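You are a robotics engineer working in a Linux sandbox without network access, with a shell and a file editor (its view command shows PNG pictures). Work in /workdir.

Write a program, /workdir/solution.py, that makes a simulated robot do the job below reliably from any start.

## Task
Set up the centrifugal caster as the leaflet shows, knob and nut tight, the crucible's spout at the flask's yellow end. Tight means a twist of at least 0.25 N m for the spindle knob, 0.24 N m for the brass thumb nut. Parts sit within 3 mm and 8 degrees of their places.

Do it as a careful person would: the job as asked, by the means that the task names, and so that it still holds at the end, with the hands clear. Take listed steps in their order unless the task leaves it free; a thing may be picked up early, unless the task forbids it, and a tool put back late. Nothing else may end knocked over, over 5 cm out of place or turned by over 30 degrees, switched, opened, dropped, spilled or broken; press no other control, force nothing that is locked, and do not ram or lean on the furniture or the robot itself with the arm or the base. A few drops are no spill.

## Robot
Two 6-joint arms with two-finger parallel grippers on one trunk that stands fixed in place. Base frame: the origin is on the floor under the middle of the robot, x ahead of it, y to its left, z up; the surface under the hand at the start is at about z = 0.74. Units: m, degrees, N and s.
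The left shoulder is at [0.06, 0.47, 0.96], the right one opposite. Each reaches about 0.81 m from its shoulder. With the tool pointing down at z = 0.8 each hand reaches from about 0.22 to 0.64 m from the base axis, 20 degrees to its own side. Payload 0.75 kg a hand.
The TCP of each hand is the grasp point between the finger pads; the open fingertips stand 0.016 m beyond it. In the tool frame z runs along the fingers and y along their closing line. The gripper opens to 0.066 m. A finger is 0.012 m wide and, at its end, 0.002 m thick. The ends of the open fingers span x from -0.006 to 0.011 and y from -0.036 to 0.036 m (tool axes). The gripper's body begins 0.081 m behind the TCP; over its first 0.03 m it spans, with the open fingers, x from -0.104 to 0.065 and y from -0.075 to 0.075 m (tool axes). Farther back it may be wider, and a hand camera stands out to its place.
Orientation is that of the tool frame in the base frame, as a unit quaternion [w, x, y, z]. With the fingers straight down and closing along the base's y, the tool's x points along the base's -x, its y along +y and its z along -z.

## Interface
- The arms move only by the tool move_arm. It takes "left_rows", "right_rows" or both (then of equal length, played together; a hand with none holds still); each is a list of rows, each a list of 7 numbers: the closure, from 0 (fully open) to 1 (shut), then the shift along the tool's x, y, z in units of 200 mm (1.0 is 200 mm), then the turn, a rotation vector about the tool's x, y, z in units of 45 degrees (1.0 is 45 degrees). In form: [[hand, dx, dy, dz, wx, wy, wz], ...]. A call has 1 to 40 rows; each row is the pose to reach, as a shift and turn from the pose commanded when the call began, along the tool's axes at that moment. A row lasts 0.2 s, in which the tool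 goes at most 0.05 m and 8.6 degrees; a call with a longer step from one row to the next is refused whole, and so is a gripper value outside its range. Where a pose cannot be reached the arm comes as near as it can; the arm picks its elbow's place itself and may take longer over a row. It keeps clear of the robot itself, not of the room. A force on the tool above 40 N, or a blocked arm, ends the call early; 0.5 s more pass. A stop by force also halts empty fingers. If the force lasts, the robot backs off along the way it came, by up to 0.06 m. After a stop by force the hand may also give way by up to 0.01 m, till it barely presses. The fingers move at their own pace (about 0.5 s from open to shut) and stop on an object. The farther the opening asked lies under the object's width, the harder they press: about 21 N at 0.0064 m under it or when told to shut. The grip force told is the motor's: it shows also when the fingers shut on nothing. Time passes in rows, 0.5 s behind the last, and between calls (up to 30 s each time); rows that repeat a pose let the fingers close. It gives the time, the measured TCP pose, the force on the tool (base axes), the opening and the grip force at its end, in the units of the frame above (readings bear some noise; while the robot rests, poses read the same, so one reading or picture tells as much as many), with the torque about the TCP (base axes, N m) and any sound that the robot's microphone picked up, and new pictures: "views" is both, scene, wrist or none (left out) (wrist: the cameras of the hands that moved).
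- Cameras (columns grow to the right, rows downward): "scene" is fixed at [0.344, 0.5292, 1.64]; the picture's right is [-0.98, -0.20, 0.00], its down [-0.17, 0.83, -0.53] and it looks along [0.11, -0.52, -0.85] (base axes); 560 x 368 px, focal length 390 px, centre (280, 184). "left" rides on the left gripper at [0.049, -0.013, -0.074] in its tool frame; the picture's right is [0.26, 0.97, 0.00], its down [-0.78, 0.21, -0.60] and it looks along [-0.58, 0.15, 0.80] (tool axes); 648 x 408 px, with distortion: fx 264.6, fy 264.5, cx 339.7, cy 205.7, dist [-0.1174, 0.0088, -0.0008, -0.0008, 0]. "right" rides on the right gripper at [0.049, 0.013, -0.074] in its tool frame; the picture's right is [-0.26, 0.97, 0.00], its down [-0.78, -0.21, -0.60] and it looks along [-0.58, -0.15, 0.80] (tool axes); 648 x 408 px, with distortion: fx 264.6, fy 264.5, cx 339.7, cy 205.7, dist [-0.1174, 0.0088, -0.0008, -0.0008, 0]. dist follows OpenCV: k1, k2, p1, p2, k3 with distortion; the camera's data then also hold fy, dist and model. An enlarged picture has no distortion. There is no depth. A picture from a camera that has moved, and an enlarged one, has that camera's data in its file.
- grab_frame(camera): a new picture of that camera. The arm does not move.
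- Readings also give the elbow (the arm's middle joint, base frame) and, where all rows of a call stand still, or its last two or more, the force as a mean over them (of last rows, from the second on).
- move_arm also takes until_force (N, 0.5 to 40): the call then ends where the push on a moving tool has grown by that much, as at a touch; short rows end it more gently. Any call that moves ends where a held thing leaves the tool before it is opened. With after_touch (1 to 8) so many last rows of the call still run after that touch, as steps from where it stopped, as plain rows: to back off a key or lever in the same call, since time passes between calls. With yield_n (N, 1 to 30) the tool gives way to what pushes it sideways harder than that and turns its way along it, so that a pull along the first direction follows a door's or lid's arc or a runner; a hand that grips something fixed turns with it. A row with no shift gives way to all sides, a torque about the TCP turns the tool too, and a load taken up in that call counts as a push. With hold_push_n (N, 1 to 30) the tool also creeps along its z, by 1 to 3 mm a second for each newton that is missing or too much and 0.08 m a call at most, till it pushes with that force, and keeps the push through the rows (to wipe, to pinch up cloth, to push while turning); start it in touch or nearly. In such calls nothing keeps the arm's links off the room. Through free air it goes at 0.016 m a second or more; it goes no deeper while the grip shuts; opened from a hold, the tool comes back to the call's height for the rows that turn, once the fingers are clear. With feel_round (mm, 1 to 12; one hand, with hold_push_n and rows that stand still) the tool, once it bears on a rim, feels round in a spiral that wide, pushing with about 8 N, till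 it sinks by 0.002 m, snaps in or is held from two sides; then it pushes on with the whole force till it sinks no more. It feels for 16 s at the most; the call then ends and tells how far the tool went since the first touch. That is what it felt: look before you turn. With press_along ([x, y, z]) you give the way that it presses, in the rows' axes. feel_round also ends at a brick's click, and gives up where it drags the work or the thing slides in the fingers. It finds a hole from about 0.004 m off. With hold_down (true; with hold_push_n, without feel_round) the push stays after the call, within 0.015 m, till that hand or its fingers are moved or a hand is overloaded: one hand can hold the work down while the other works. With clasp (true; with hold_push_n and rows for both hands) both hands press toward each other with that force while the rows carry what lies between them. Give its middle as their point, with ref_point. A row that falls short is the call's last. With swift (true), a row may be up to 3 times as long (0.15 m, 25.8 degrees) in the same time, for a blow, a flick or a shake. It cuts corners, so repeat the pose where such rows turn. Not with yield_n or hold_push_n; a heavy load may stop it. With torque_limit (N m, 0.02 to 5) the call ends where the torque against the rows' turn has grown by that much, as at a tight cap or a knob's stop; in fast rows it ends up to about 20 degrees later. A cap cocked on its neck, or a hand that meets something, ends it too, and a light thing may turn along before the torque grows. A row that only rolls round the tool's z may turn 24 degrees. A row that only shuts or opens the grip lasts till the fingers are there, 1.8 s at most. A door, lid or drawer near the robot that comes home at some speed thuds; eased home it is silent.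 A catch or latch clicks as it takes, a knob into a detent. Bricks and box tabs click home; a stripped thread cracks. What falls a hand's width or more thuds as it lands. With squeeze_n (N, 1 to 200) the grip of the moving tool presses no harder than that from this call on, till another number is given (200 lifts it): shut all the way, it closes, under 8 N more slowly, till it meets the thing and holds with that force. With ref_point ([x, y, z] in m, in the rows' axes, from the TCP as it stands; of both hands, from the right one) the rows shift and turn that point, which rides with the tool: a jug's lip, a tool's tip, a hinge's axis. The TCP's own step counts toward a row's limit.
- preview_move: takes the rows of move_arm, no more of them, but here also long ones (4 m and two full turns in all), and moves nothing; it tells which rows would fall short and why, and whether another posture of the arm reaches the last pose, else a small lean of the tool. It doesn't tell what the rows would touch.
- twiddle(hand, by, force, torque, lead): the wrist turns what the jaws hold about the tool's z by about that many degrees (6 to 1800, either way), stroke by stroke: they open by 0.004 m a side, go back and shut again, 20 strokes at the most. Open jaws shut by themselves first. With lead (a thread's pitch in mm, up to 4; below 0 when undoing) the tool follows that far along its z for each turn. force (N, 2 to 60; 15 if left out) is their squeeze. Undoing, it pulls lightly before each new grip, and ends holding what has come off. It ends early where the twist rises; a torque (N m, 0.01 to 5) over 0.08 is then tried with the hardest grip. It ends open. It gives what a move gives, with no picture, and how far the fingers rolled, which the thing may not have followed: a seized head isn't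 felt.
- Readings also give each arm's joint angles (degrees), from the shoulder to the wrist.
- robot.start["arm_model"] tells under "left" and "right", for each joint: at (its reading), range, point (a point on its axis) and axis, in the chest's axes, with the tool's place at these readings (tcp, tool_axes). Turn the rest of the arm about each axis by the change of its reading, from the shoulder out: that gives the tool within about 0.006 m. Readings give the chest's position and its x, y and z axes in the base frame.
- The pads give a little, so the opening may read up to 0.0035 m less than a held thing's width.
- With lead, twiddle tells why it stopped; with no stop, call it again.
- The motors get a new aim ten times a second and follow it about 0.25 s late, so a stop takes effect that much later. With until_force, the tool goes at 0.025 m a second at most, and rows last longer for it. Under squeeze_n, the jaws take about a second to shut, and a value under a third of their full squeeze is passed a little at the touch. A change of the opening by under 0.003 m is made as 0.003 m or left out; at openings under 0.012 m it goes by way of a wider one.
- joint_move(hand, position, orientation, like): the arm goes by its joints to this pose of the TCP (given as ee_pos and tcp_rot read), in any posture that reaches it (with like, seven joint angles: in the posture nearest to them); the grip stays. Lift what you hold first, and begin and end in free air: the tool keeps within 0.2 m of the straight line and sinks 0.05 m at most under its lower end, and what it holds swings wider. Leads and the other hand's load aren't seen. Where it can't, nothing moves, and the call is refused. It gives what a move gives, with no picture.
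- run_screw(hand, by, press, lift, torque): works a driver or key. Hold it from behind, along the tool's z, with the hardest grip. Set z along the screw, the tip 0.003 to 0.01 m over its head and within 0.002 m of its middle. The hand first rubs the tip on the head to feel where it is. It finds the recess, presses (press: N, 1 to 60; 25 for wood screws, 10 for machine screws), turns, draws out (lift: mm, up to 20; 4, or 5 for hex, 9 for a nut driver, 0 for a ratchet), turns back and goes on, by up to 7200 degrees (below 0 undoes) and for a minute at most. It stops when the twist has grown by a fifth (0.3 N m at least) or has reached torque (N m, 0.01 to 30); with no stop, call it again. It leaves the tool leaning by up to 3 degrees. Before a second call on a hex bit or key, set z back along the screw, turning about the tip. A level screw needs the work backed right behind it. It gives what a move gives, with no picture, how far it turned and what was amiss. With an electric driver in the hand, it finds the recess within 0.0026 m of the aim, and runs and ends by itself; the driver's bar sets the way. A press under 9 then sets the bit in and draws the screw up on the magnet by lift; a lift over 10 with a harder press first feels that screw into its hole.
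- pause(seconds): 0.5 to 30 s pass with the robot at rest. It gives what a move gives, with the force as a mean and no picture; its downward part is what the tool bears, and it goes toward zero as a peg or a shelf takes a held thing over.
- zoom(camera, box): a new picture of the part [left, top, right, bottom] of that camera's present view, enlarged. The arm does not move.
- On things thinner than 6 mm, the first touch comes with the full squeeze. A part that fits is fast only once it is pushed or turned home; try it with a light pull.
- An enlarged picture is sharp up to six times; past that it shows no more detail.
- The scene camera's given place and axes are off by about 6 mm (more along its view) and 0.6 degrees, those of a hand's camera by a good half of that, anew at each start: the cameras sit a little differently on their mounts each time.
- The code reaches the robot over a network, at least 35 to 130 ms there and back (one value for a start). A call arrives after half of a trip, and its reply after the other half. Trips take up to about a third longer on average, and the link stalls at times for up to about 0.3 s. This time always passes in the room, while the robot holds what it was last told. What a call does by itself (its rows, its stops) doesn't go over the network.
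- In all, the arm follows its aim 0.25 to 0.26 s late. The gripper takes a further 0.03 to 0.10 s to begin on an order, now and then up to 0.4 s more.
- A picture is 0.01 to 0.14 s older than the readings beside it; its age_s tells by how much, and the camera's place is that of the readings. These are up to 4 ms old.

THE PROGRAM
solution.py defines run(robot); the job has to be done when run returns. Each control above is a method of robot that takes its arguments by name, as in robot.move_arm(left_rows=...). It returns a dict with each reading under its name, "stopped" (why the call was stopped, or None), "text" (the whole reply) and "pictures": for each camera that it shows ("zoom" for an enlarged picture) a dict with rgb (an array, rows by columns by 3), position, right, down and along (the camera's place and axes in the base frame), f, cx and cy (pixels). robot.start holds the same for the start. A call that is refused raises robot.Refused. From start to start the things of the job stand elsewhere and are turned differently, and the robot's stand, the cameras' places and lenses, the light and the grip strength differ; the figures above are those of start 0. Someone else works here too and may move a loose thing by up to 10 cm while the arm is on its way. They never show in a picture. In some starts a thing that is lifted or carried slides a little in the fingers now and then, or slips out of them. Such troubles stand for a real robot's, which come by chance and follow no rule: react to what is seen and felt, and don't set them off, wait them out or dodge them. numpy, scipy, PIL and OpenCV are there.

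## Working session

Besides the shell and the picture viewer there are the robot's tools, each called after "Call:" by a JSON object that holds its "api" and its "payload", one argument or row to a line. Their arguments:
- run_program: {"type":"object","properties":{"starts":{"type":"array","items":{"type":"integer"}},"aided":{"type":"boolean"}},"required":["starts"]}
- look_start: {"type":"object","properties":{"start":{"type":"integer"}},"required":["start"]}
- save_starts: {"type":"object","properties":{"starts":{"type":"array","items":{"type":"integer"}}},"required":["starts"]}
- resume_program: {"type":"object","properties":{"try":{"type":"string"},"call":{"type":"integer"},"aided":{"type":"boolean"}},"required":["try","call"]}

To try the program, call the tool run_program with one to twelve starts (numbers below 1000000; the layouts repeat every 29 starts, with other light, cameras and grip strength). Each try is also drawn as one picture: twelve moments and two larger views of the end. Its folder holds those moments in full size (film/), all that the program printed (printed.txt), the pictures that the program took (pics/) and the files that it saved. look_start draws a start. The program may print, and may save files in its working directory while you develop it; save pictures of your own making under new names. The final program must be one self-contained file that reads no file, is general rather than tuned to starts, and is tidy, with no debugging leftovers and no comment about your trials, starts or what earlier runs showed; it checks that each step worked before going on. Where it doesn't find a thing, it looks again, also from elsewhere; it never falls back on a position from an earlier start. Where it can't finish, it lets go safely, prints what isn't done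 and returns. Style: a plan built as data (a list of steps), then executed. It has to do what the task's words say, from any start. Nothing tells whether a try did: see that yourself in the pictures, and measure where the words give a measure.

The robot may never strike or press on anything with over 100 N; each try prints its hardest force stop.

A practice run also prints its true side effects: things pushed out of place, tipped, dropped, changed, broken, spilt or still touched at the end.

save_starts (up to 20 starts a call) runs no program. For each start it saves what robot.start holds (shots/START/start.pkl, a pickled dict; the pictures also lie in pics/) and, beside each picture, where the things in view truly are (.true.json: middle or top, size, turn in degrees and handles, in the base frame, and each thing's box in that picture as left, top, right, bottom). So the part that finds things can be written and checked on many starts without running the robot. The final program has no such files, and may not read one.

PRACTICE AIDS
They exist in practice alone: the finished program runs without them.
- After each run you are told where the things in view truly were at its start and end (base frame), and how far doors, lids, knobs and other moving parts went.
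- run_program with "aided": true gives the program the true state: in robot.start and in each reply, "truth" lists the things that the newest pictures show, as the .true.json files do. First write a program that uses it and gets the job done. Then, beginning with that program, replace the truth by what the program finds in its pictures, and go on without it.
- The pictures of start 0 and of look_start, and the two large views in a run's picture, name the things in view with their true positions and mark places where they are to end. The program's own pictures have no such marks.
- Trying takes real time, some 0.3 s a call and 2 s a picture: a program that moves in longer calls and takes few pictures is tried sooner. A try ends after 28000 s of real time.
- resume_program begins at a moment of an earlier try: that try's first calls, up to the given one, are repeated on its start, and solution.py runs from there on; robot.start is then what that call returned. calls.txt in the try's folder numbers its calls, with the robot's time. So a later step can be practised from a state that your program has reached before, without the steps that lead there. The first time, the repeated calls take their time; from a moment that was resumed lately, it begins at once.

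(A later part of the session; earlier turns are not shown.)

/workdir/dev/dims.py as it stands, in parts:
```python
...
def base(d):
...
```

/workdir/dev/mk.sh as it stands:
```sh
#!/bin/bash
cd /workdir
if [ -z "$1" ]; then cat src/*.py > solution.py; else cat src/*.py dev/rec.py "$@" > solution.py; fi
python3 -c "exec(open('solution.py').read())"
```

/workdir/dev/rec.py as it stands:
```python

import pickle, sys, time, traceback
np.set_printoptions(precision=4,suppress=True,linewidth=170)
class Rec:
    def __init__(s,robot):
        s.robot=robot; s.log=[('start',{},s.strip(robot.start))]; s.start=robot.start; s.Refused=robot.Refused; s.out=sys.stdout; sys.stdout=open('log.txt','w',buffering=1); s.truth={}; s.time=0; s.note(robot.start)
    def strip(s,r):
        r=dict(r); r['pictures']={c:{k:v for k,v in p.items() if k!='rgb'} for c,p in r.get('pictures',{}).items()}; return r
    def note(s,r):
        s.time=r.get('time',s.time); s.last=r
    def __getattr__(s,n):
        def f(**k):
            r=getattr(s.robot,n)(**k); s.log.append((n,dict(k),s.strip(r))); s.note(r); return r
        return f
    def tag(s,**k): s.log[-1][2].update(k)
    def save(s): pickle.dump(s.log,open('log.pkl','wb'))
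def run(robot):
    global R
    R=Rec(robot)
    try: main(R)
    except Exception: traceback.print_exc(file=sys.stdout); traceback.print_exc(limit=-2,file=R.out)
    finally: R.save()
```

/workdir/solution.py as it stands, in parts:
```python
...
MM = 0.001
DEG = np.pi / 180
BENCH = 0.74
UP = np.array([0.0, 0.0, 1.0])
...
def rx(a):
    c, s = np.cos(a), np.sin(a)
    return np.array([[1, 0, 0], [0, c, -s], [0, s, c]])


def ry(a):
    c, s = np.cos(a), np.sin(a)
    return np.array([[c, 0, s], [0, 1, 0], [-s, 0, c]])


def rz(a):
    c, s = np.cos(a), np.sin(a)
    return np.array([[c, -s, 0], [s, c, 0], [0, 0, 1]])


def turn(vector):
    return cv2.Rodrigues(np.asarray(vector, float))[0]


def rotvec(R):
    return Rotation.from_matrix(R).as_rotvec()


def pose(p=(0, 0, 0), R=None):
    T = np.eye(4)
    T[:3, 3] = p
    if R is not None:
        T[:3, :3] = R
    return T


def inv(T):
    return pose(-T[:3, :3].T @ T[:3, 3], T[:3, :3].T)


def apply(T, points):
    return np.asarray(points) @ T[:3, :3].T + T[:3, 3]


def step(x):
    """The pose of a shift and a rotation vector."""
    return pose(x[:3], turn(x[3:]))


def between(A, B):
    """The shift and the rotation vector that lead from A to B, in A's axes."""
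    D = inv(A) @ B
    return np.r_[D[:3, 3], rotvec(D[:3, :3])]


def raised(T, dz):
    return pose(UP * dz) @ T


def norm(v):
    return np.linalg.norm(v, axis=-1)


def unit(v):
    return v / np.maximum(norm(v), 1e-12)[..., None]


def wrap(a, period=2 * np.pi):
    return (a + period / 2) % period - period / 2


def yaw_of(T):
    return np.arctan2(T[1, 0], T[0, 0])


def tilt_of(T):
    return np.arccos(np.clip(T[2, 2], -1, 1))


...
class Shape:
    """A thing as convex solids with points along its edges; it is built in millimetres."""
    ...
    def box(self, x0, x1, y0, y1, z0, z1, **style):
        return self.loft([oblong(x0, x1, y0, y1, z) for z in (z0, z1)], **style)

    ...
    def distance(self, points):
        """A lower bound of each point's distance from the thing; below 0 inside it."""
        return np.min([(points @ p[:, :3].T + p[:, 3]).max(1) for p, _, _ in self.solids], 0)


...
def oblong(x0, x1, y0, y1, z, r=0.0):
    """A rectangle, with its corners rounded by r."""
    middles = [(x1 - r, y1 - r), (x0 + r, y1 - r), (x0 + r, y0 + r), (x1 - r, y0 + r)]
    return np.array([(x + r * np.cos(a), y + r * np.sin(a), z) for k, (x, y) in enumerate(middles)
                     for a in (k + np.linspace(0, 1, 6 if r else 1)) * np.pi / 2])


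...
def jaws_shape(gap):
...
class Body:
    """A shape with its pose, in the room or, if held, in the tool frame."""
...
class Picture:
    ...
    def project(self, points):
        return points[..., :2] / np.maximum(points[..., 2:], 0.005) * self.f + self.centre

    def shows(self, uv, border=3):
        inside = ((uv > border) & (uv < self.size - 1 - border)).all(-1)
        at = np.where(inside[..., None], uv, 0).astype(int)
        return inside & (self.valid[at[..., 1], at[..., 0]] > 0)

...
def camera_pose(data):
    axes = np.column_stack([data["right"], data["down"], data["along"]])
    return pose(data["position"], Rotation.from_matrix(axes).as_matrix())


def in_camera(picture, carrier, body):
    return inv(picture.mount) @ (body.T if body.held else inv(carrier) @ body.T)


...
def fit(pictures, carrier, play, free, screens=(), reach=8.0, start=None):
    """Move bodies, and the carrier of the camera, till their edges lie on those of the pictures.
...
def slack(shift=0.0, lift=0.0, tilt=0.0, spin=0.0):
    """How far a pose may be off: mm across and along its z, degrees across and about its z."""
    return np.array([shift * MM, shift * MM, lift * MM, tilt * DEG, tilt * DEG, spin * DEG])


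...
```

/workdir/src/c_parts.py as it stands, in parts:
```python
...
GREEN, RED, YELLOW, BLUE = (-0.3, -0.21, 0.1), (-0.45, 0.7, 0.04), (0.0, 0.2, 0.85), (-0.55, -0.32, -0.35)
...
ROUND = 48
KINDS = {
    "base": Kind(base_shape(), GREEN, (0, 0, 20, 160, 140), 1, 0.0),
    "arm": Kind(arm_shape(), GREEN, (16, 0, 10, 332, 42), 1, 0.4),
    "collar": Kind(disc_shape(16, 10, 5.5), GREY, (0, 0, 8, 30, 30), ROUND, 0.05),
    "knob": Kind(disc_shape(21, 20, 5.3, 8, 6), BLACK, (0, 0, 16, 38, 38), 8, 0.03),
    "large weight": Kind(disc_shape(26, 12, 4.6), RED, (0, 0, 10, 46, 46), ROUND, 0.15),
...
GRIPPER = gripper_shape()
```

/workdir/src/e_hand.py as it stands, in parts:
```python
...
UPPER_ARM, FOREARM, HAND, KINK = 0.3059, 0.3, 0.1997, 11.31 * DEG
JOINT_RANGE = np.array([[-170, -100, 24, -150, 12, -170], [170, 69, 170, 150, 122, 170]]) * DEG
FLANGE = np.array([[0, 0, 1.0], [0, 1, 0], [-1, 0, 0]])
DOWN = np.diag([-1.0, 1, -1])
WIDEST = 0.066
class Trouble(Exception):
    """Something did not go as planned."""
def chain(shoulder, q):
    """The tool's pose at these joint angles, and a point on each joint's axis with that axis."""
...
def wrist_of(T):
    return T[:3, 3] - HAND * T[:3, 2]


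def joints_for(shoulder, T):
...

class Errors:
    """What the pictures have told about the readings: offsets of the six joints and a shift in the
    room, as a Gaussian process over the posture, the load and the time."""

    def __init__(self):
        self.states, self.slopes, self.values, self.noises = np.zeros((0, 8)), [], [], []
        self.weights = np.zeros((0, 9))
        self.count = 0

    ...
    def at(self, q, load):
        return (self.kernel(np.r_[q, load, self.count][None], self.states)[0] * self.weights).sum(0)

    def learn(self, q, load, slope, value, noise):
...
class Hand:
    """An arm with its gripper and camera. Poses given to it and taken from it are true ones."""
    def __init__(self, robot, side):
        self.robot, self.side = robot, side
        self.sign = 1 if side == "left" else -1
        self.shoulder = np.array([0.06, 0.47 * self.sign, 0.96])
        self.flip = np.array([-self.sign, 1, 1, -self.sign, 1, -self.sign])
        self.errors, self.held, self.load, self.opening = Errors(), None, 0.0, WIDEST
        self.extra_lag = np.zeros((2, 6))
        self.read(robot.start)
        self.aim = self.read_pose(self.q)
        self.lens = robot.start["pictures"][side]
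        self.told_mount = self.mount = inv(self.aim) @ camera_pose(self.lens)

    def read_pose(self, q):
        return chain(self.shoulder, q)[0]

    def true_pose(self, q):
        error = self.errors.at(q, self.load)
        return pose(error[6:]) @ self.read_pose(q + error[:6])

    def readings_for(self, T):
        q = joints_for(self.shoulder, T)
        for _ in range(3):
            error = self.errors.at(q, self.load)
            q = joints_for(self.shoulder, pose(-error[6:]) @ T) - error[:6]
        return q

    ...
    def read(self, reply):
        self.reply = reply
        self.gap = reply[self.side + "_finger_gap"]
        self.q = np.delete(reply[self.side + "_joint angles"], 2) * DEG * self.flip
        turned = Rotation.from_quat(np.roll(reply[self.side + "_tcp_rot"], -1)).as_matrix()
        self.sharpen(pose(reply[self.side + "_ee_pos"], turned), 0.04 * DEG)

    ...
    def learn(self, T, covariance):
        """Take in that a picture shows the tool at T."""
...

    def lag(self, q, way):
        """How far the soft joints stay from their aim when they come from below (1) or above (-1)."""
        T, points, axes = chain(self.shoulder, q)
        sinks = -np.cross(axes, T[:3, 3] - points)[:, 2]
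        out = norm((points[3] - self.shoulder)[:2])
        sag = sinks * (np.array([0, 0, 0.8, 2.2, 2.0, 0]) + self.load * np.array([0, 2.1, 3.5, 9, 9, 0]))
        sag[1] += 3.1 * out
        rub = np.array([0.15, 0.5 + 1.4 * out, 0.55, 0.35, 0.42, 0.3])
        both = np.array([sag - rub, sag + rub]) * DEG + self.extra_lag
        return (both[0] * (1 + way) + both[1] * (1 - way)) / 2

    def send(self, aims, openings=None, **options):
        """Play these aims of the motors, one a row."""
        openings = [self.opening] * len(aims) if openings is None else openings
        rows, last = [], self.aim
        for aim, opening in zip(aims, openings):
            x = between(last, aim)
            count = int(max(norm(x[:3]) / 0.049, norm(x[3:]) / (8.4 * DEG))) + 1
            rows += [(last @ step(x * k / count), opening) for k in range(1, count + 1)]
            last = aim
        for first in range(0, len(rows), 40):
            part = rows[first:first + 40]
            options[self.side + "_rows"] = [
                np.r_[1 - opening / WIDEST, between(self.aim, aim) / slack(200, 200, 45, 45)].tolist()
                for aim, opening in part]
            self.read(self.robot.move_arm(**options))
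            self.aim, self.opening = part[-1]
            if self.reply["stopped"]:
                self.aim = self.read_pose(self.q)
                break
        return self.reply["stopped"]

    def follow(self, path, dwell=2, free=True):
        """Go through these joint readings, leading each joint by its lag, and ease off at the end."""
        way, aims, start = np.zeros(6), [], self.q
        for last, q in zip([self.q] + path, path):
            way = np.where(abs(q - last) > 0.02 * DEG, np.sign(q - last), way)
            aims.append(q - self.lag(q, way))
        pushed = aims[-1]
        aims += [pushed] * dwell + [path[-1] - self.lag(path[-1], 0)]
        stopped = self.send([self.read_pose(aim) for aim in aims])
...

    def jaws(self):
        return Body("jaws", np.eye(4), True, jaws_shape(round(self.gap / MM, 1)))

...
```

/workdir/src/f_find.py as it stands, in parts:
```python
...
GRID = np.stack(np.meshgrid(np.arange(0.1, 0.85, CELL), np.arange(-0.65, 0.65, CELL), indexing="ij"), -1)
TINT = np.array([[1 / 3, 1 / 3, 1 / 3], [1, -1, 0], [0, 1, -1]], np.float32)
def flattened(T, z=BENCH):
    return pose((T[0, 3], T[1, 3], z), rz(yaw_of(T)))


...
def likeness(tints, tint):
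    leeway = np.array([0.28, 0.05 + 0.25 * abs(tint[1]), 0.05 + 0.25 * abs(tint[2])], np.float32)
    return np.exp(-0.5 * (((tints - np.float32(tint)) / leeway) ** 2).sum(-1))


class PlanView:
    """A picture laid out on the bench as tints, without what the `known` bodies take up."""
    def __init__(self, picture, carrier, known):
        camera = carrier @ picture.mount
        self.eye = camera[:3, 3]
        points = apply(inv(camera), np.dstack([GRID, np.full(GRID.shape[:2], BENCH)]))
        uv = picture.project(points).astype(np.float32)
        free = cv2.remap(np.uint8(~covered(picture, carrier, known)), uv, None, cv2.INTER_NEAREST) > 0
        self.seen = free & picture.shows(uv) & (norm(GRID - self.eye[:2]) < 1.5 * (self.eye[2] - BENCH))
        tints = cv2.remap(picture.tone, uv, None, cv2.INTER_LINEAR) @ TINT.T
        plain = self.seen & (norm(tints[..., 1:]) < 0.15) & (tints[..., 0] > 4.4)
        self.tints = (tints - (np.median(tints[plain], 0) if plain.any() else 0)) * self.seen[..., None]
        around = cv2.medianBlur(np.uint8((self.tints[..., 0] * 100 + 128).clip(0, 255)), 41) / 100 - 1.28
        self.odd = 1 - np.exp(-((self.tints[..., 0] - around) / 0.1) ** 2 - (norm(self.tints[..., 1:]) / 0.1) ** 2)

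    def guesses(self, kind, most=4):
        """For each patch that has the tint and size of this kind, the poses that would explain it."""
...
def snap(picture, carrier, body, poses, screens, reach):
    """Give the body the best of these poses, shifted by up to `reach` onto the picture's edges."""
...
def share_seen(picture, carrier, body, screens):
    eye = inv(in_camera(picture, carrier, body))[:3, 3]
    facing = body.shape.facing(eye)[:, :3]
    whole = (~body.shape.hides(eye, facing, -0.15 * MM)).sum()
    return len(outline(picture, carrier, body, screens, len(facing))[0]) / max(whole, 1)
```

View /workdir/dev/a.png

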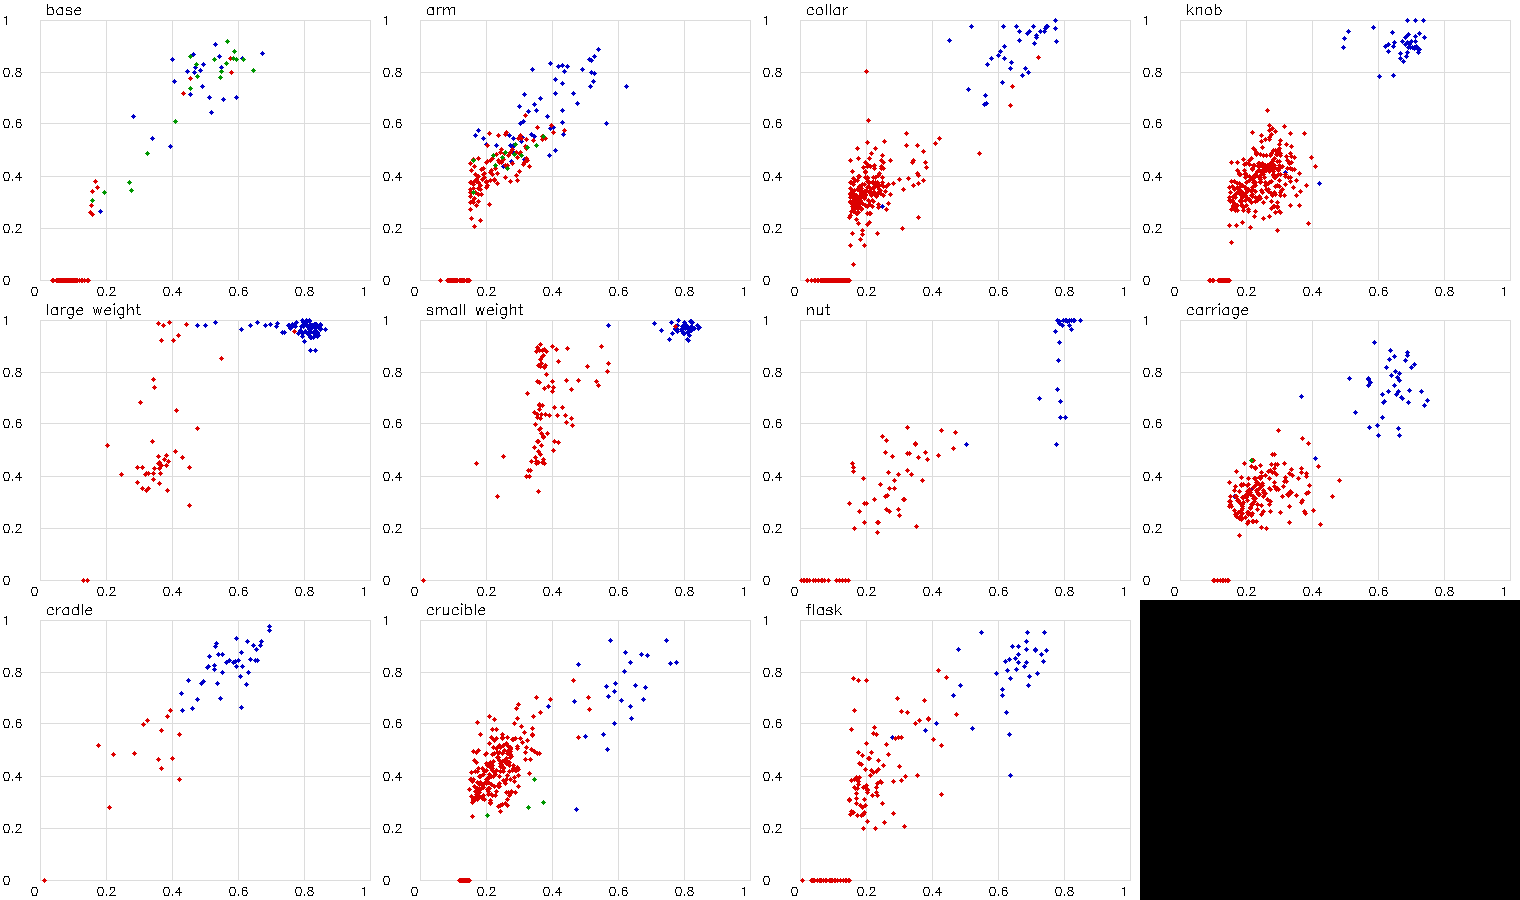

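```bash
cd /workdir; python3 - <<'E'
p='/workdir/src/e_hand.py'; s=open(p).read()
s=s.replace("JOINT_RANGE = np.array([[-170, -100, 24, -150, 12, -170], [170, 69, 170, 150, 122, 170]]) * DEG","JOINT_RANGE = np.array([[-170, -100, 28.5, -150, 10, -173], [170, 69.5, 170, 150, 124, 173]]) * DEG")
s=s.replace('''class Errors:''','''def tool_turn(heading=0.0, lean=0.0, cant=0.0):
    """Fingers down, then leaned so that they point toward a heading, and canted to one side."""
    return rz(heading) @ rx(cant) @ ry(-lean) @ DOWN


class Errors:''')
a=s.index("    def lag(self"); b=s.index("    def jaws(self")
s=s[:a]+'''    def lag(self, q, way):
        """How far the soft joints stay from their aim when they come from below (1) or above (-1)."""
        T, points, axes = chain(self.shoulder, q)
        sinks = -np.cross(axes, T[:3, 3] - points)[:, 2]
        out = norm((points[3] - self.shoulder)[:2])
        sag = sinks * (np.array([0, 0, 0.8, 2.2, 2.0, 0]) + self.load * np.array([0, 2.1, 3.5, 9, 9, 0]))
        sag[1] += 3.1 * out
        rub = np.array([0.14, 0.55 + 0.47 * sag[1], 0.45, 0.15, 0.2, 0.2])
        return (sag - way * rub) * DEG + self.extra_sag - way * self.extra_rub

    def send(self, aims, openings=None, **options):
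        """Play these joint aims, one a row."""
        rows, last = [], self.aim
        for aim, opening in zip(aims, openings or [self.opening] * len(aims)):
            x = between(self.read_pose(last), self.read_pose(aim))
            count = int(max(norm(x[:3]) / 0.047, norm(x[3:]) / (8.2 * DEG))) + 1
            rows += [(last + (aim - last) * k / count, opening) for k in range(1, count + 1)]
            last = aim
        for first in range(0, len(rows), 40):
            part, origin = rows[first:first + 40], self.read_pose(self.aim)
            options[self.side + "_rows"] = [
                np.r_[1 - opening / WIDEST, between(origin, self.read_pose(aim)) / slack(200, 200, 45, 45)].tolist()
                for aim, opening in part]
            self.read(self.robot.move_arm(**options))
            self.aim, self.opening = part[-1]
            if self.reply["stopped"]:
                self.aim, self.aim_known = self.q, False
                raise Trouble(f"the {self.side} arm stopped: {self.reply['stopped']}")

    def jump(self, q):
        """Go by the joints, after which the motors' aim is known exactly."""
        T = self.read_pose(q)
        self.read(self.robot.joint_move(
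            hand=self.side, position=T[:3, 3].tolist(), like=np.insert(q * self.flip / DEG, 2, 0).tolist(),
            orientation=np.roll(Rotation.from_matrix(T[:3, :3]).as_quat(), 1).tolist()))
        self.aim, self.aim_known = q, True

    def leads(self, path):
        """The aims that lead the joints through these readings, and the way that each goes last."""
        way, aims = np.zeros(6), []
        for last, q in zip([self.q] + path, path):
            way = np.clip(way + (q - last) / (0.08 * DEG), -1, 1)
            aims.append(np.clip(q - self.lag(q, way), *JOINT_RANGE))
        return aims, way

    def follow(self, poses, free=True):
        """Go through these poses, one a row, and ease off so that the joints stay where they are."""
        path = [self.readings_for(T) for T in poses]
        aims, way = self.leads(path)
        self.send(aims + [aims[-1], np.clip(path[-1] - self.lag(path[-1], 0), *JOINT_RANGE)])
        if free:
            miss = np.clip(self.q - path[-1], -0.6 * DEG, 0.6 * DEG)
            self.extra_sag += 0.3 * miss
            self.extra_rub[1] -= 0.3 * miss[1] * way[1]

    def line(self, T, pace=0.02):
        """Poses from here to T, with the wrist on a straight line."""
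        start = self.T
        x = between(start, T)
        count = int(max(norm(x[:3]) / pace, norm(x[3:]) / (6 * DEG))) + 1
        return [pose(wrist_of(start) * (1 - t) + wrist_of(T) * t, start[:3, :3] @ turn(x[3:] * t)) @ pose(UP * HAND)
                for t in np.arange(1, count + 1) / count]

    def go(self, T, across=5 * MM, height=6 * MM, pace=0.02, tries=5):
        """Go straight to T and correct till the tool is within these distances of it."""
        for _ in range(tries):
            miss = self.T[:3, 3] - T[:3, 3]
            if norm(miss[:2]) < across and abs(miss[2]) < height and norm(between(self.T, T)[3:]) < 1.2 * DEG:
                break
            self.follow(self.line(T, pace))

    def rise(self, height, pace=0.02):
        self.follow(self.line(raised(self.T, height), pace), free=False)

    def grip(self, opening):
        if opening != self.opening:
            self.send([self.aim], [opening])

    def strain(self, T, margin=3 * DEG):
        """How awkward a pose is; infinite where it is out of reach."""
        if norm(wrist_of(T) - self.shoulder) > 0.63:
            return np.inf
        q = self.readings_for(T)
        if (q < JOINT_RANGE[0] + margin).any() or (q > JOINT_RANGE[1] - margin).any():
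            return np.inf
        q = q / DEG
        return (max(0, 60 - q[2]) / 18) ** 2 + (max(0, 40 - q[4]) / 20) ** 2 + (q[3] / 70) ** 2 + (q[5] / 130) ** 2

    def calibrate(self):
        """Find where the camera sits from where it shows the open fingers."""
        self.grip(WIDEST)
        jaws, here = self.jaws(), np.eye(4)
        picture = self.picture(oblong(0, 0, -0.036, 0.036, 0.01), 0.012)
        snap(picture, here, jaws, [pose(self.mount[:3, 2] * d * MM) for d in range(-15, 16, 3)], (), 0.012)
        for reach in (25, 10):
            fit([picture], here, slack(), {jaws: slack(5, 5, 0.07, 0.07)}, reach=reach)
        if jaws.support > 0.65:
            self.mount = inv(jaws.T) @ self.mount
        return jaws.support > 0.65

'''+s[b:]
s=s.replace('''        self.extra_lag = np.zeros((2, 6))
        self.read(robot.start)
        self.aim = self.read_pose(self.q)
        self.lens = robot.start["pictures"][side]
        self.told_mount = self.mount = inv(self.aim) @ camera_pose(self.lens)
''','''        self.extra_sag, self.extra_rub = np.zeros(6), np.zeros(6)
        self.read(robot.start)
        self.aim, self.aim_known = self.q, False
        self.lens = robot.start["pictures"][side]
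        self.told_mount = self.mount = inv(self.read_pose(self.q)) @ camera_pose(self.lens)
        self.home = pose((0.28, 0.42 * self.sign, 1.06), DOWN)
''')
open(p,'w').write(s)
E
cat > src/g_place.py <<'E'
# ------------------------------------------------------------------ what is where

FLASK_ON_REST = 6 * MM
VIEWS = [(0.36, 0.10), (0.22, 0.12), (0.47, 0.15), (0.52, 0.30), (0.36, 0.32), (0.22, 0.33),
         (0.29, 0.02), (0.42, 0.23), (0.29, 0.22), (0.56, 0.42), (0.42, 0.45)]


def resting_height(body):
    return BENCH + FLASK_ON_REST * (body.name == "flask")


class Workplace:
    """The two hands and all that they have seen."""

    def __init__(self, robot):
        self.hands = [Hand(robot, side) for side in ("left", "right")]
        self.base, self.rest = None, None
        self.loose, self.fitted = [], []
        self.oriented = set()

    def things(self):
        return [body for body in [self.base, self.rest] + self.loose + self.fitted if body and not body.held]

    def screens(self, hand):
        return [hand.jaws()] + [hand.held] * bool(hand.held) + self.things()

    # -------------------------------------------------------------- moving clear of things

    def gap_around(self, T, shape, skip=None, far=0.03):
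        """The room between a shape at T and the things."""
        skin = apply(T, shape.skin)
        for thing in self.things():
            theirs = apply(thing.T, thing.shape.skin)
            if thing is not skip and (skin.min(0) < theirs.max(0) + far).all() \
                    and (theirs.min(0) < skin.max(0) + far).all():
                far = thing.shape.distance(apply(inv(thing.T), skin), far)
                far = shape.distance(apply(inv(T), theirs), far)
        return far

    def headroom(self, points):
        """The room over the bench and over what may stand beyond the parts: the leaflet's slope
        behind them and low things beside them."""
        x, y, z = points.T
        back = np.full(len(points), self.base.T[0, 3] + 0.085)
        for thing in self.things():
            corners = apply(thing.T, thing.shape.corners)
            cx, cy, _ = corners[corners[:, 0].argmax()]
            back = np.maximum(back, cx - 0.3 * abs(y - cy))
        beside = 0.045 * (abs(y - self.base.T[1, 3]) > 0.41)
        return np.minimum(z - BENCH - beside, 0.45 * (z - BENCH - np.clip(1.9 * (x - back), -1, 0.27))).min()

    def clearance(self, T, opening, skip=None):
        """The room around the fingers and around the rest of the gripper."""
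        fingers = self.gap_around(T, jaws_shape(round(opening / MM)), skip)
        return fingers, min(self.gap_around(T, GRIPPER), self.headroom(apply(T, GRIPPER.skin)))

    def crossing(self, hand, start, goal):
        """Poses from one to the other that are in reach, turning either way round, or None."""
        spin = Rotation.from_matrix(goal[:3, :3] @ start[:3, :3].T).as_quat()
        short = wrap(2 * np.arctan2(spin[2], spin[3]))
        for angle in (short, short - np.copysign(2 * np.pi, short)):
            rest = rotvec((rz(angle) @ start[:3, :3]).T @ goal[:3, :3])
            count = int(max(norm(wrist_of(goal) - wrist_of(start)) / 0.03, (abs(angle) + norm(rest)) / (6 * DEG))) + 2
            poses = [pose(wrist_of(start) * (1 - t) + wrist_of(goal) * t, rz(angle * t) @ start[:3, :3] @ turn(rest * t))
                     @ pose(UP * HAND) for t in np.linspace(0, 1, count)]
            path = np.array([hand.readings_for(T) for T in poses])
            if (abs(np.clip(path, *JOINT_RANGE) - path)[1:, 3:] == 0).all() and abs(np.diff(path, axis=0)).max() < 1:
                return poses
        if not hand.held:
            first, last = hand.readings_for(start), hand.readings_for(goal)
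            return [hand.true_pose(q) for q in np.linspace(first, last, int(abs(last - first).max() / (5 * DEG)) + 2)]

    def passes(self, hand, T, room):
        jaws = jaws_shape(round(hand.gap / MM))
        if min(*self.clearance(T, hand.gap), self.headroom(apply(T, jaws.corners))) < room:
            return False
        part = hand.held
        return not part or min(self.gap_around(T @ part.T, part.shape),
                               self.headroom(apply(T @ part.T, part.shape.corners))) >= room

    def travel(self, hand, goal):
        """Up, across at the lowest height that clears everything, and down to the goal."""
        for other in self.hands:
            if other is not hand and goal is not hand.home and norm((other.T - other.home)[:3, 3]) > 0.06:
                self.travel(other, other.home)
        start = hand.T
        for height in np.arange(min(start[2, 3], goal[2, 3]), 1.12, 0.02):
            ends = [raised(T, max(0, height - T[2, 3])) for T in (start, goal)]
            poses = self.crossing(hand, *ends)
            if poses and (not self.base or all(self.passes(hand, T, 0.016) for T in poses)):
                down = np.linspace(ends[1][2, 3] - goal[2, 3], 0, int((ends[1][2, 3] - goal[2, 3]) / 0.02) + 2)
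                hand.follow(hand.line(ends[0], 0.03) + poses + [raised(goal, dz) for dz in down])
                return
        raise Trouble(f"the {hand.side} hand has no clear way")

    # -------------------------------------------------------------- looking

    def measure(self, hand, picture, free, reach, start=None):
        """Fit the bodies and the hand's pose to a picture; keep the result if the first body fits."""
        bodies, before = list(free), [body.T for body in free]
        carrier, covariance = fit([picture], hand.T, slack(8, 8, 2.5, 2.5), free, self.screens(hand), reach, start)
        if bodies[0].support < 0.55 or bodies[0].seen < 40:
            for body, body.T in zip(bodies, before):
                pass
            return False
        hand.learn(carrier, 6 * covariance[:6, :6] + np.diag(slack(0.1, 0.1, 0.05, 0.05) ** 2))
        change = covariance[6:, :6] @ np.linalg.solve(covariance[:6, :6], between(carrier, hand.T))
        for body, x in zip(bodies, change.reshape(-1, 6)):
            body.T = body.T @ step(x)
        return True

    def look(self, hand, free, doubt, focus=None):
        """Look closely at the first of these bodies, which may seem off by `doubt`, and at what is held."""
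        target = next(iter(free))
        focus = apply(target.T, target.shape.corners) if focus is None else focus
        points = apply(inv(hand.T), focus)
        if hand.held:
            near = apply(hand.held.T, hand.held.shape.skin)
            points = np.vstack([points, near[norm(near) < 0.07]])
        picture = hand.picture(points, doubt + 3 * MM)
        if hand.held:
            self.find_held(hand, picture)
        expected, middle = target.T, focus.mean(0)
        ray = middle - (hand.T @ hand.mount)[:3, 3]
        start = None
        if doubt > 3 * MM:
            spins = (0,) if target.kind.symmetry == ROUND or doubt < 8 * MM else (-4 * DEG, 0, 4 * DEG)
            depths = np.linspace(-doubt, doubt, 2 * int(doubt / norm(ray) * 25) + 3) * 0.7
            snap(picture, hand.T, target, [pose(middle + unit(ray) * depth, rz(spin)) @ pose(-middle) @ expected
                                           for depth, spin in product(depths, spins)], self.screens(hand), doubt)
            start, target.T = expected @ inv(target.T) @ hand.T, expected
        return self.measure(hand, picture, free, 3.5 * MM * picture.f / norm(ray), start)

    def find_held(self, hand, picture):
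        """Measure how the part sits in the fingers, where it may have slid or swung."""
        part, screens = hand.held, self.screens(hand)
        if hand.gap < hand.grasp.width - 6 * MM or hand.gap < 0.5 * MM:
            raise Trouble(f"the {part.name} is not in the fingers")
        before, results = part.T, []
        for swings in (None, (0,), (-6, -3, 3, 6), (-24, -18, -12, 12, 18, 24)):
            if swings:
                snap(picture, hand.T, part, [pose(PAD, ry(a * DEG)) @ pose(-PAD) @ before for a in swings],
                     screens, 8 * MM)
            for reach in (20, 8):
                fit([picture], hand.T, slack(), {part: slack(2, 2, 3, 3 * (part.kind.symmetry < ROUND))},
                    screens, reach)
            results.append((part.support, part.T))
            if part.support > 0.75:
                break
        part.support, part.T = max(results, key=lambda result: result[0])
        if part.support < 0.4:
            part.T = before
            raise Trouble(f"the {part.name} does not show in the fingers")

    def sight(self, hand, part, doubt, focus=None):
        """Look closely at a part that lies on the bench."""
        return self.look(hand, {part: slack(15, 0.2, 0.1, 8 * (part.kind.symmetry < ROUND))}, doubt, focus)

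    # -------------------------------------------------------------- searching

    def search(self, hand, picture, name):
        """The thing of this name that the picture shows and a closer look confirms, or None."""
        screens, kind, found = self.screens(hand), KINDS[name], []
        view = PlanView(picture, hand.T, [body for body in screens if body is not self.rest])
        if self.base:
            view.seen &= (abs(GRID - self.base.T[:2, 3] + (0.1, 0)) < (0.38, 0.45)).all(-1)
        for poses in view.guesses(kind, 8):
            body = Body(name, poses[0])
            score = snap(picture, hand.T, body, [raised(T, resting_height(body) - BENCH) for T in poses], screens, 0.01)
            if score > (0.25 if kind.tint == GREEN else 0.42) and share_seen(picture, hand.T, body, screens) > 0.6:
                found.append((score, body))
        for _, body in sorted(found, key=lambda guess: -guess[0])[:3]:
            close = hand.picture(apply(inv(hand.T) @ body.T, body.shape.corners), 0.012)
            if self.confirm(hand, close, body, screens, view.bench):
                return body, close
        return None, None

    def confirm(self, hand, picture, body, screens, bench):
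        """Whether the body, or the body turned end for end, has the picture's edges and its own tint."""
        middle = pose(np.array([body.kind.patch[0], 0, 0]) * MM * (body.name != "flask"))
        turns = (0, np.pi) if body.kind.symmetry == 1 else (0,)
        guess, results = body.T, []
        for angle in turns:
            snap(picture, hand.T, body, [guess @ middle @ pose(R=rz(angle + a * DEG)) @ inv(middle)
                                         for a in (-6, -3, -1.5, 0, 1.5, 3, 6)], screens, 0.012)
            for reach in (14, 7):
                fit([picture], hand.T, slack(), {body: slack(8, 8, 3, 4)}, screens, reach)
            results.append((body.support, body.T))
        body.support, body.T = max(results, key=lambda result: result[0])
        x, y, z, length, width = np.array(body.kind.patch) * MM
        spots = [(x + a * length, y + b * width, z) for a, b in product(np.linspace(-0.42, 0.42, 8), repeat=2)]
        uv = picture.project(apply(in_camera(picture, hand.T, body), spots))
        u, v = uv[picture.shows(uv)].astype(int).T
        tinted = (likeness(picture.tone[v, u] @ TINT.T - bench, body.kind.tint) > 0.2).sum() > 0.25 * len(spots)
        lies = abs(body.T[2, 3] - resting_height(body)) < (0.025 if self.base else 0.07) and tilt_of(body.T) < 12 * DEG
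        return body.support > 0.6 and tinted and lies

    def orient(self, hand, picture):
        """Set the hand's readings right by the caster's base, where the picture shows it."""
        if hand in self.oriented:
            if share_seen(picture, hand.T, self.base, self.screens(hand)) > 0.5:
                self.look(hand, {self.base: slack()}, 0.015)
            return
        known = self.base, self.rest, self.loose
        self.base, self.rest, self.loose = None, None, []
        seen, close = self.search(hand, picture, "base")
        self.base, self.rest, self.loose = known
        if seen:
            if not self.base:
                level = flattened(seen.T) @ inv(seen.T) @ hand.T
                self.base = Body("base", flattened(pose(wrist_of(hand.T) - wrist_of(level)) @ seen.T))
            ends = round(wrap(yaw_of(self.base.T) - yaw_of(seen.T)) / np.pi)
            start = self.base.T @ inv(seen.T @ pose(R=rz(ends * np.pi))) @ hand.T
            if self.measure(hand, close, {self.base: slack()}, 6, start):
                self.oriented.add(hand)

    def survey(self, names, near=None):
        """Look from one place after another till these things are found. Gives what is still missing."""
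        names = list(names)
        views = [(hand, pose((x, y * hand.sign, 1.02), DOWN)) for part in (VIEWS[:3], VIEWS[3:6], VIEWS[6:])
                 for hand in self.hands for x, y in part]
        if near is not None:
            views.sort(key=lambda view: norm(view[1][:2, 3] + (0.08, 0) - near[:2]))
        for hand, view in views:
            if not names and hand in self.oriented:
                continue
            hand.grip(WIDEST)
            self.travel(hand, view)
            if hand.mount is hand.told_mount and not hand.calibrate():
                continue
            picture = hand.picture()
            self.orient(hand, picture)
            for name in list(names) * (hand in self.oriented):
                body, _ = self.search(hand, picture, name)
                if body:
                    eye = (hand.T @ hand.mount)[:3, 3]
                    ray = body.T[:3, 3] - eye
                    body.T = pose(eye + ray * (resting_height(body) - eye[2]) / ray[2], rz(yaw_of(body.T)))
                    if self.gap_around(body.T, body.shape, self.rest) > -5 * MM:
                        self.loose.append(body)
                        names.remove(name)
                        if name == "flask" and not self.rest:
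                            self.rest = Body("rest", flattened(body.T), shape=Shape(8).box(-35, 35, -36, 36, 0, 12))
        return names


E
python3 - <<'E'
p='/workdir/src/f_find.py'; s=open(p).read()
s=s.replace("""        self.tints = (tints - (np.median(tints[plain], 0) if plain.any() else 0)) * self.seen[..., None]
""","""        self.bench = np.median(tints[plain], 0) if plain.any() else np.float32([5, 0, 0])
        self.tints = (tints - self.bench) * self.seen[..., None]
""")
open(p,'w').write(s)
E
cat > src/h_grasp.py <<'E'
# ------------------------------------------------------------------ choosing grasps

# Where the fingers take a part, in its own frame (mm, degrees): the place, the headings that they may
# lean toward, the part's width there, the height of the lowest fingertip, the opening to come with,
# how far they may cant, and a cost.
Pinch = namedtuple("Pinch", "x y headings width tip opening cant cost")
PINCHES = {
    "arm": [Pinch(24, 0, (0, 180), 40, 2, 58, 0, 0)],
    "collar": [Pinch(0, 0, (0,), 32, 2, 52, 0, 0)],
    "knob": [Pinch(0, 0, (22.5,), 38.8, 5, 58, 0, 0)],
    "large weight": [Pinch(0, 0, (0,), 52, 2.5, 66, 0, 0)],
    "small weight": [Pinch(0, 0, (0,), 40, 2.5, 58, 0, 0)],
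    "nut": [Pinch(0, 0, (15,), 30, 3, 50, 0, 0)],
    "carriage": [Pinch(0, 0, (0,), 49.6, 3, 66, 0, 0), Pinch(29.6, 0, (90, -90), 4.3, 9.5, 22, 0, 1.5)],
    "cradle": [Pinch(0, 0, (0,), 56, 6, 66, 0, 0), Pinch(0, 12, (90, -90), 40, 2.5, 50, 0, 0.5)],
    "crucible": [Pinch(2, 0, (0, 180), 38, 14, 56, 0, 0), Pinch(-23.7, 0, (90, -90), 4.5, 24, 18, 0, 1.5)],
    "flask": [Pinch(0, 0, (0, 180), 50, 18, 66, 0, 0)],
}
PAD = np.array([3.5, 0, 10]) * MM
LEANS = np.arange(-24, 49, 4) * DEG
Grasp = namedtuple("Grasp", "G width opening lean cost")
Move = namedtuple("Move", "cost hand grasp goal")


def grasp_for(pinch, heading, lean, cant=0.0):
    """G is the tool's pose in the part's frame."""
    R = tool_turn(heading, lean, cant)
    tips = oblong(-1.3, 8.7, -pinch.opening / 2, pinch.opening / 2, 15) @ R.T
    G = pose(np.r_[(pinch.x, pinch.y) - (R @ PAD)[:2] / MM, pinch.tip - tips[:, 2].min()] * MM, R)
    cost = pinch.cost + ((lean / DEG - 10) / 30) ** 2 + (cant / DEG / 6) ** 2
    return Grasp(G, pinch.width * MM, pinch.opening * MM, lean, cost)


def grasps(name):
    return [grasp_for(pinch, heading * DEG, lean, cant * DEG) for pinch in PINCHES[name]
            for heading, lean, cant in product(pinch.headings, LEANS, range(-pinch.cant, pinch.cant + 1, 4))]


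def stances(hand, part, grasp, T, lift):
    """The poses like T in which the hand reaches the part with this grasp, by their cost."""
    count = min(part.kind.symmetry, 24)
    alike = [T @ pose(R=rz(2 * np.pi * k / count)) for k in range(count)]
    costs = [hand.strain(A @ grasp.G) for A in alike]
    costs = [cost if cost == np.inf else max(cost, hand.strain(raised(A @ grasp.G, lift))) for cost, A in zip(costs, alike)]
    return sorted(((cost, A) for cost, A in zip(costs, alike) if cost < np.inf), key=lambda stance: stance[0])


def roomiest(place, part, grasp, options):
    """Of these stances the cheapest, counting tight room around the gripper as a cost."""
    best = np.inf, None
    own = min(GRIPPER.distance(apply(inv(grasp.G), part.shape.skin)), part.shape.distance(apply(grasp.G, GRIPPER.skin)))
    for cost, T in options:
        if cost < best[0]:
            fingers, body = place.clearance(T @ grasp.G, grasp.opening, part)
            body = min(body, own)
            if fingers > 0.5 * MM and body > 3 * MM:
                cost += (max(0, 0.016 - body) / 0.008) ** 2 + (max(0, 0.006 - fingers) / 0.005) ** 2
                best = min(best, (cost, T), key=lambda stance: stance[0])
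    return best


def best_move(place, part, start, goal, lift, hands=None):
    """The cheapest way to take a part from `start` (None: from anywhere) to `goal` in one grasp."""
    options = []
    for hand, grasp in product(hands or place.hands, grasps(part.name)):
        ends = stances(hand, part, grasp, goal, lift)
        begins = ends and ([(0, None)] if start is None else stances(hand, part, grasp, start, 0.04))
        if begins:
            options.append((grasp.cost + 0.5 * begins[0][0] + ends[0][0], hand, grasp, begins, ends))
    best = Move(np.inf, None, None, None)
    for least, hand, grasp, begins, ends in sorted(options, key=lambda option: option[0]):
        if least < best.cost:
            putting, end = roomiest(place, part, grasp, ends)
            if grasp.cost + putting < best.cost:
                taking, begin = (0, None) if start is None else roomiest(place, part, grasp, begins)
                if grasp.cost + 0.5 * taking + putting < best.cost:
                    G = grasp.G if start is None else inv(start) @ begin @ grasp.G
                    goal_for_part = end @ grasp.G @ inv(G)
                    best = Move(grasp.cost + 0.5 * taking + putting, hand, grasp._replace(G=G), goal_for_part)
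    return best


E
cat > dev/e6.py <<'E'
NAMES=['arm','large weight','large weight','small weight','knob','nut','flask','cradle','carriage','crucible','collar']
def main(R):
    P=Workplace(R)
    for h in P.hands: h.jump(joints_for(h.shoulder,h.home))
    t=time.process_time(); miss=P.survey(NAMES)
    print('missing',miss,'cpu',time.process_time()-t,file=R.out)
    for b in P.things(): print(b.name,b.T[:3,3],round(yaw_of(b.T)/DEG),round(b.support,2))
    for h in P.hands: print(h.errors.at(h.q,0)/np.r_[[DEG]*6,[MM]*3])
    pickle.dump([(b.name,b.T,b.support) for b in P.things()],open('found.pkl','wb'))
E
dev/mk.sh dev/e6.py; python3 - <<'E'
exec(open('/workdir/solution.py').read())
S=np.array([0.06,0.47,0.96])
for x,y in VIEWS: print(joints_for(S,pose((x,y,1.02),DOWN))/DEG)
E
```

```text
[-50.9645  23.9293  64.1879   0.      91.8828 -50.9645]
[-65.4328   5.1607  91.279    0.      83.5603 -65.4328]
[-37.9716  35.946   44.0571   0.      99.9969 -37.9716]
[-20.2826  27.3595  58.6525   0.      93.988  -20.2826]
[-26.5651  -4.0574 102.4435   0.      81.614  -26.5651]
[-41.1859 -27.5331 124.0444   0.      83.4888 -41.1859]
[-62.9279  31.378   51.9519   0.      96.6702 -62.9279]
[-33.6901  14.4779  78.5287   0.      86.9933 -33.6901]
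[-47.3859  -3.2613 101.5381   0.      81.7232 -47.3859]
[-5.7106 30.5669 53.3228  0.     96.1103 -5.7106]
[-3.1798  0.6097 96.9763  0.     82.414  -3.1798]
```

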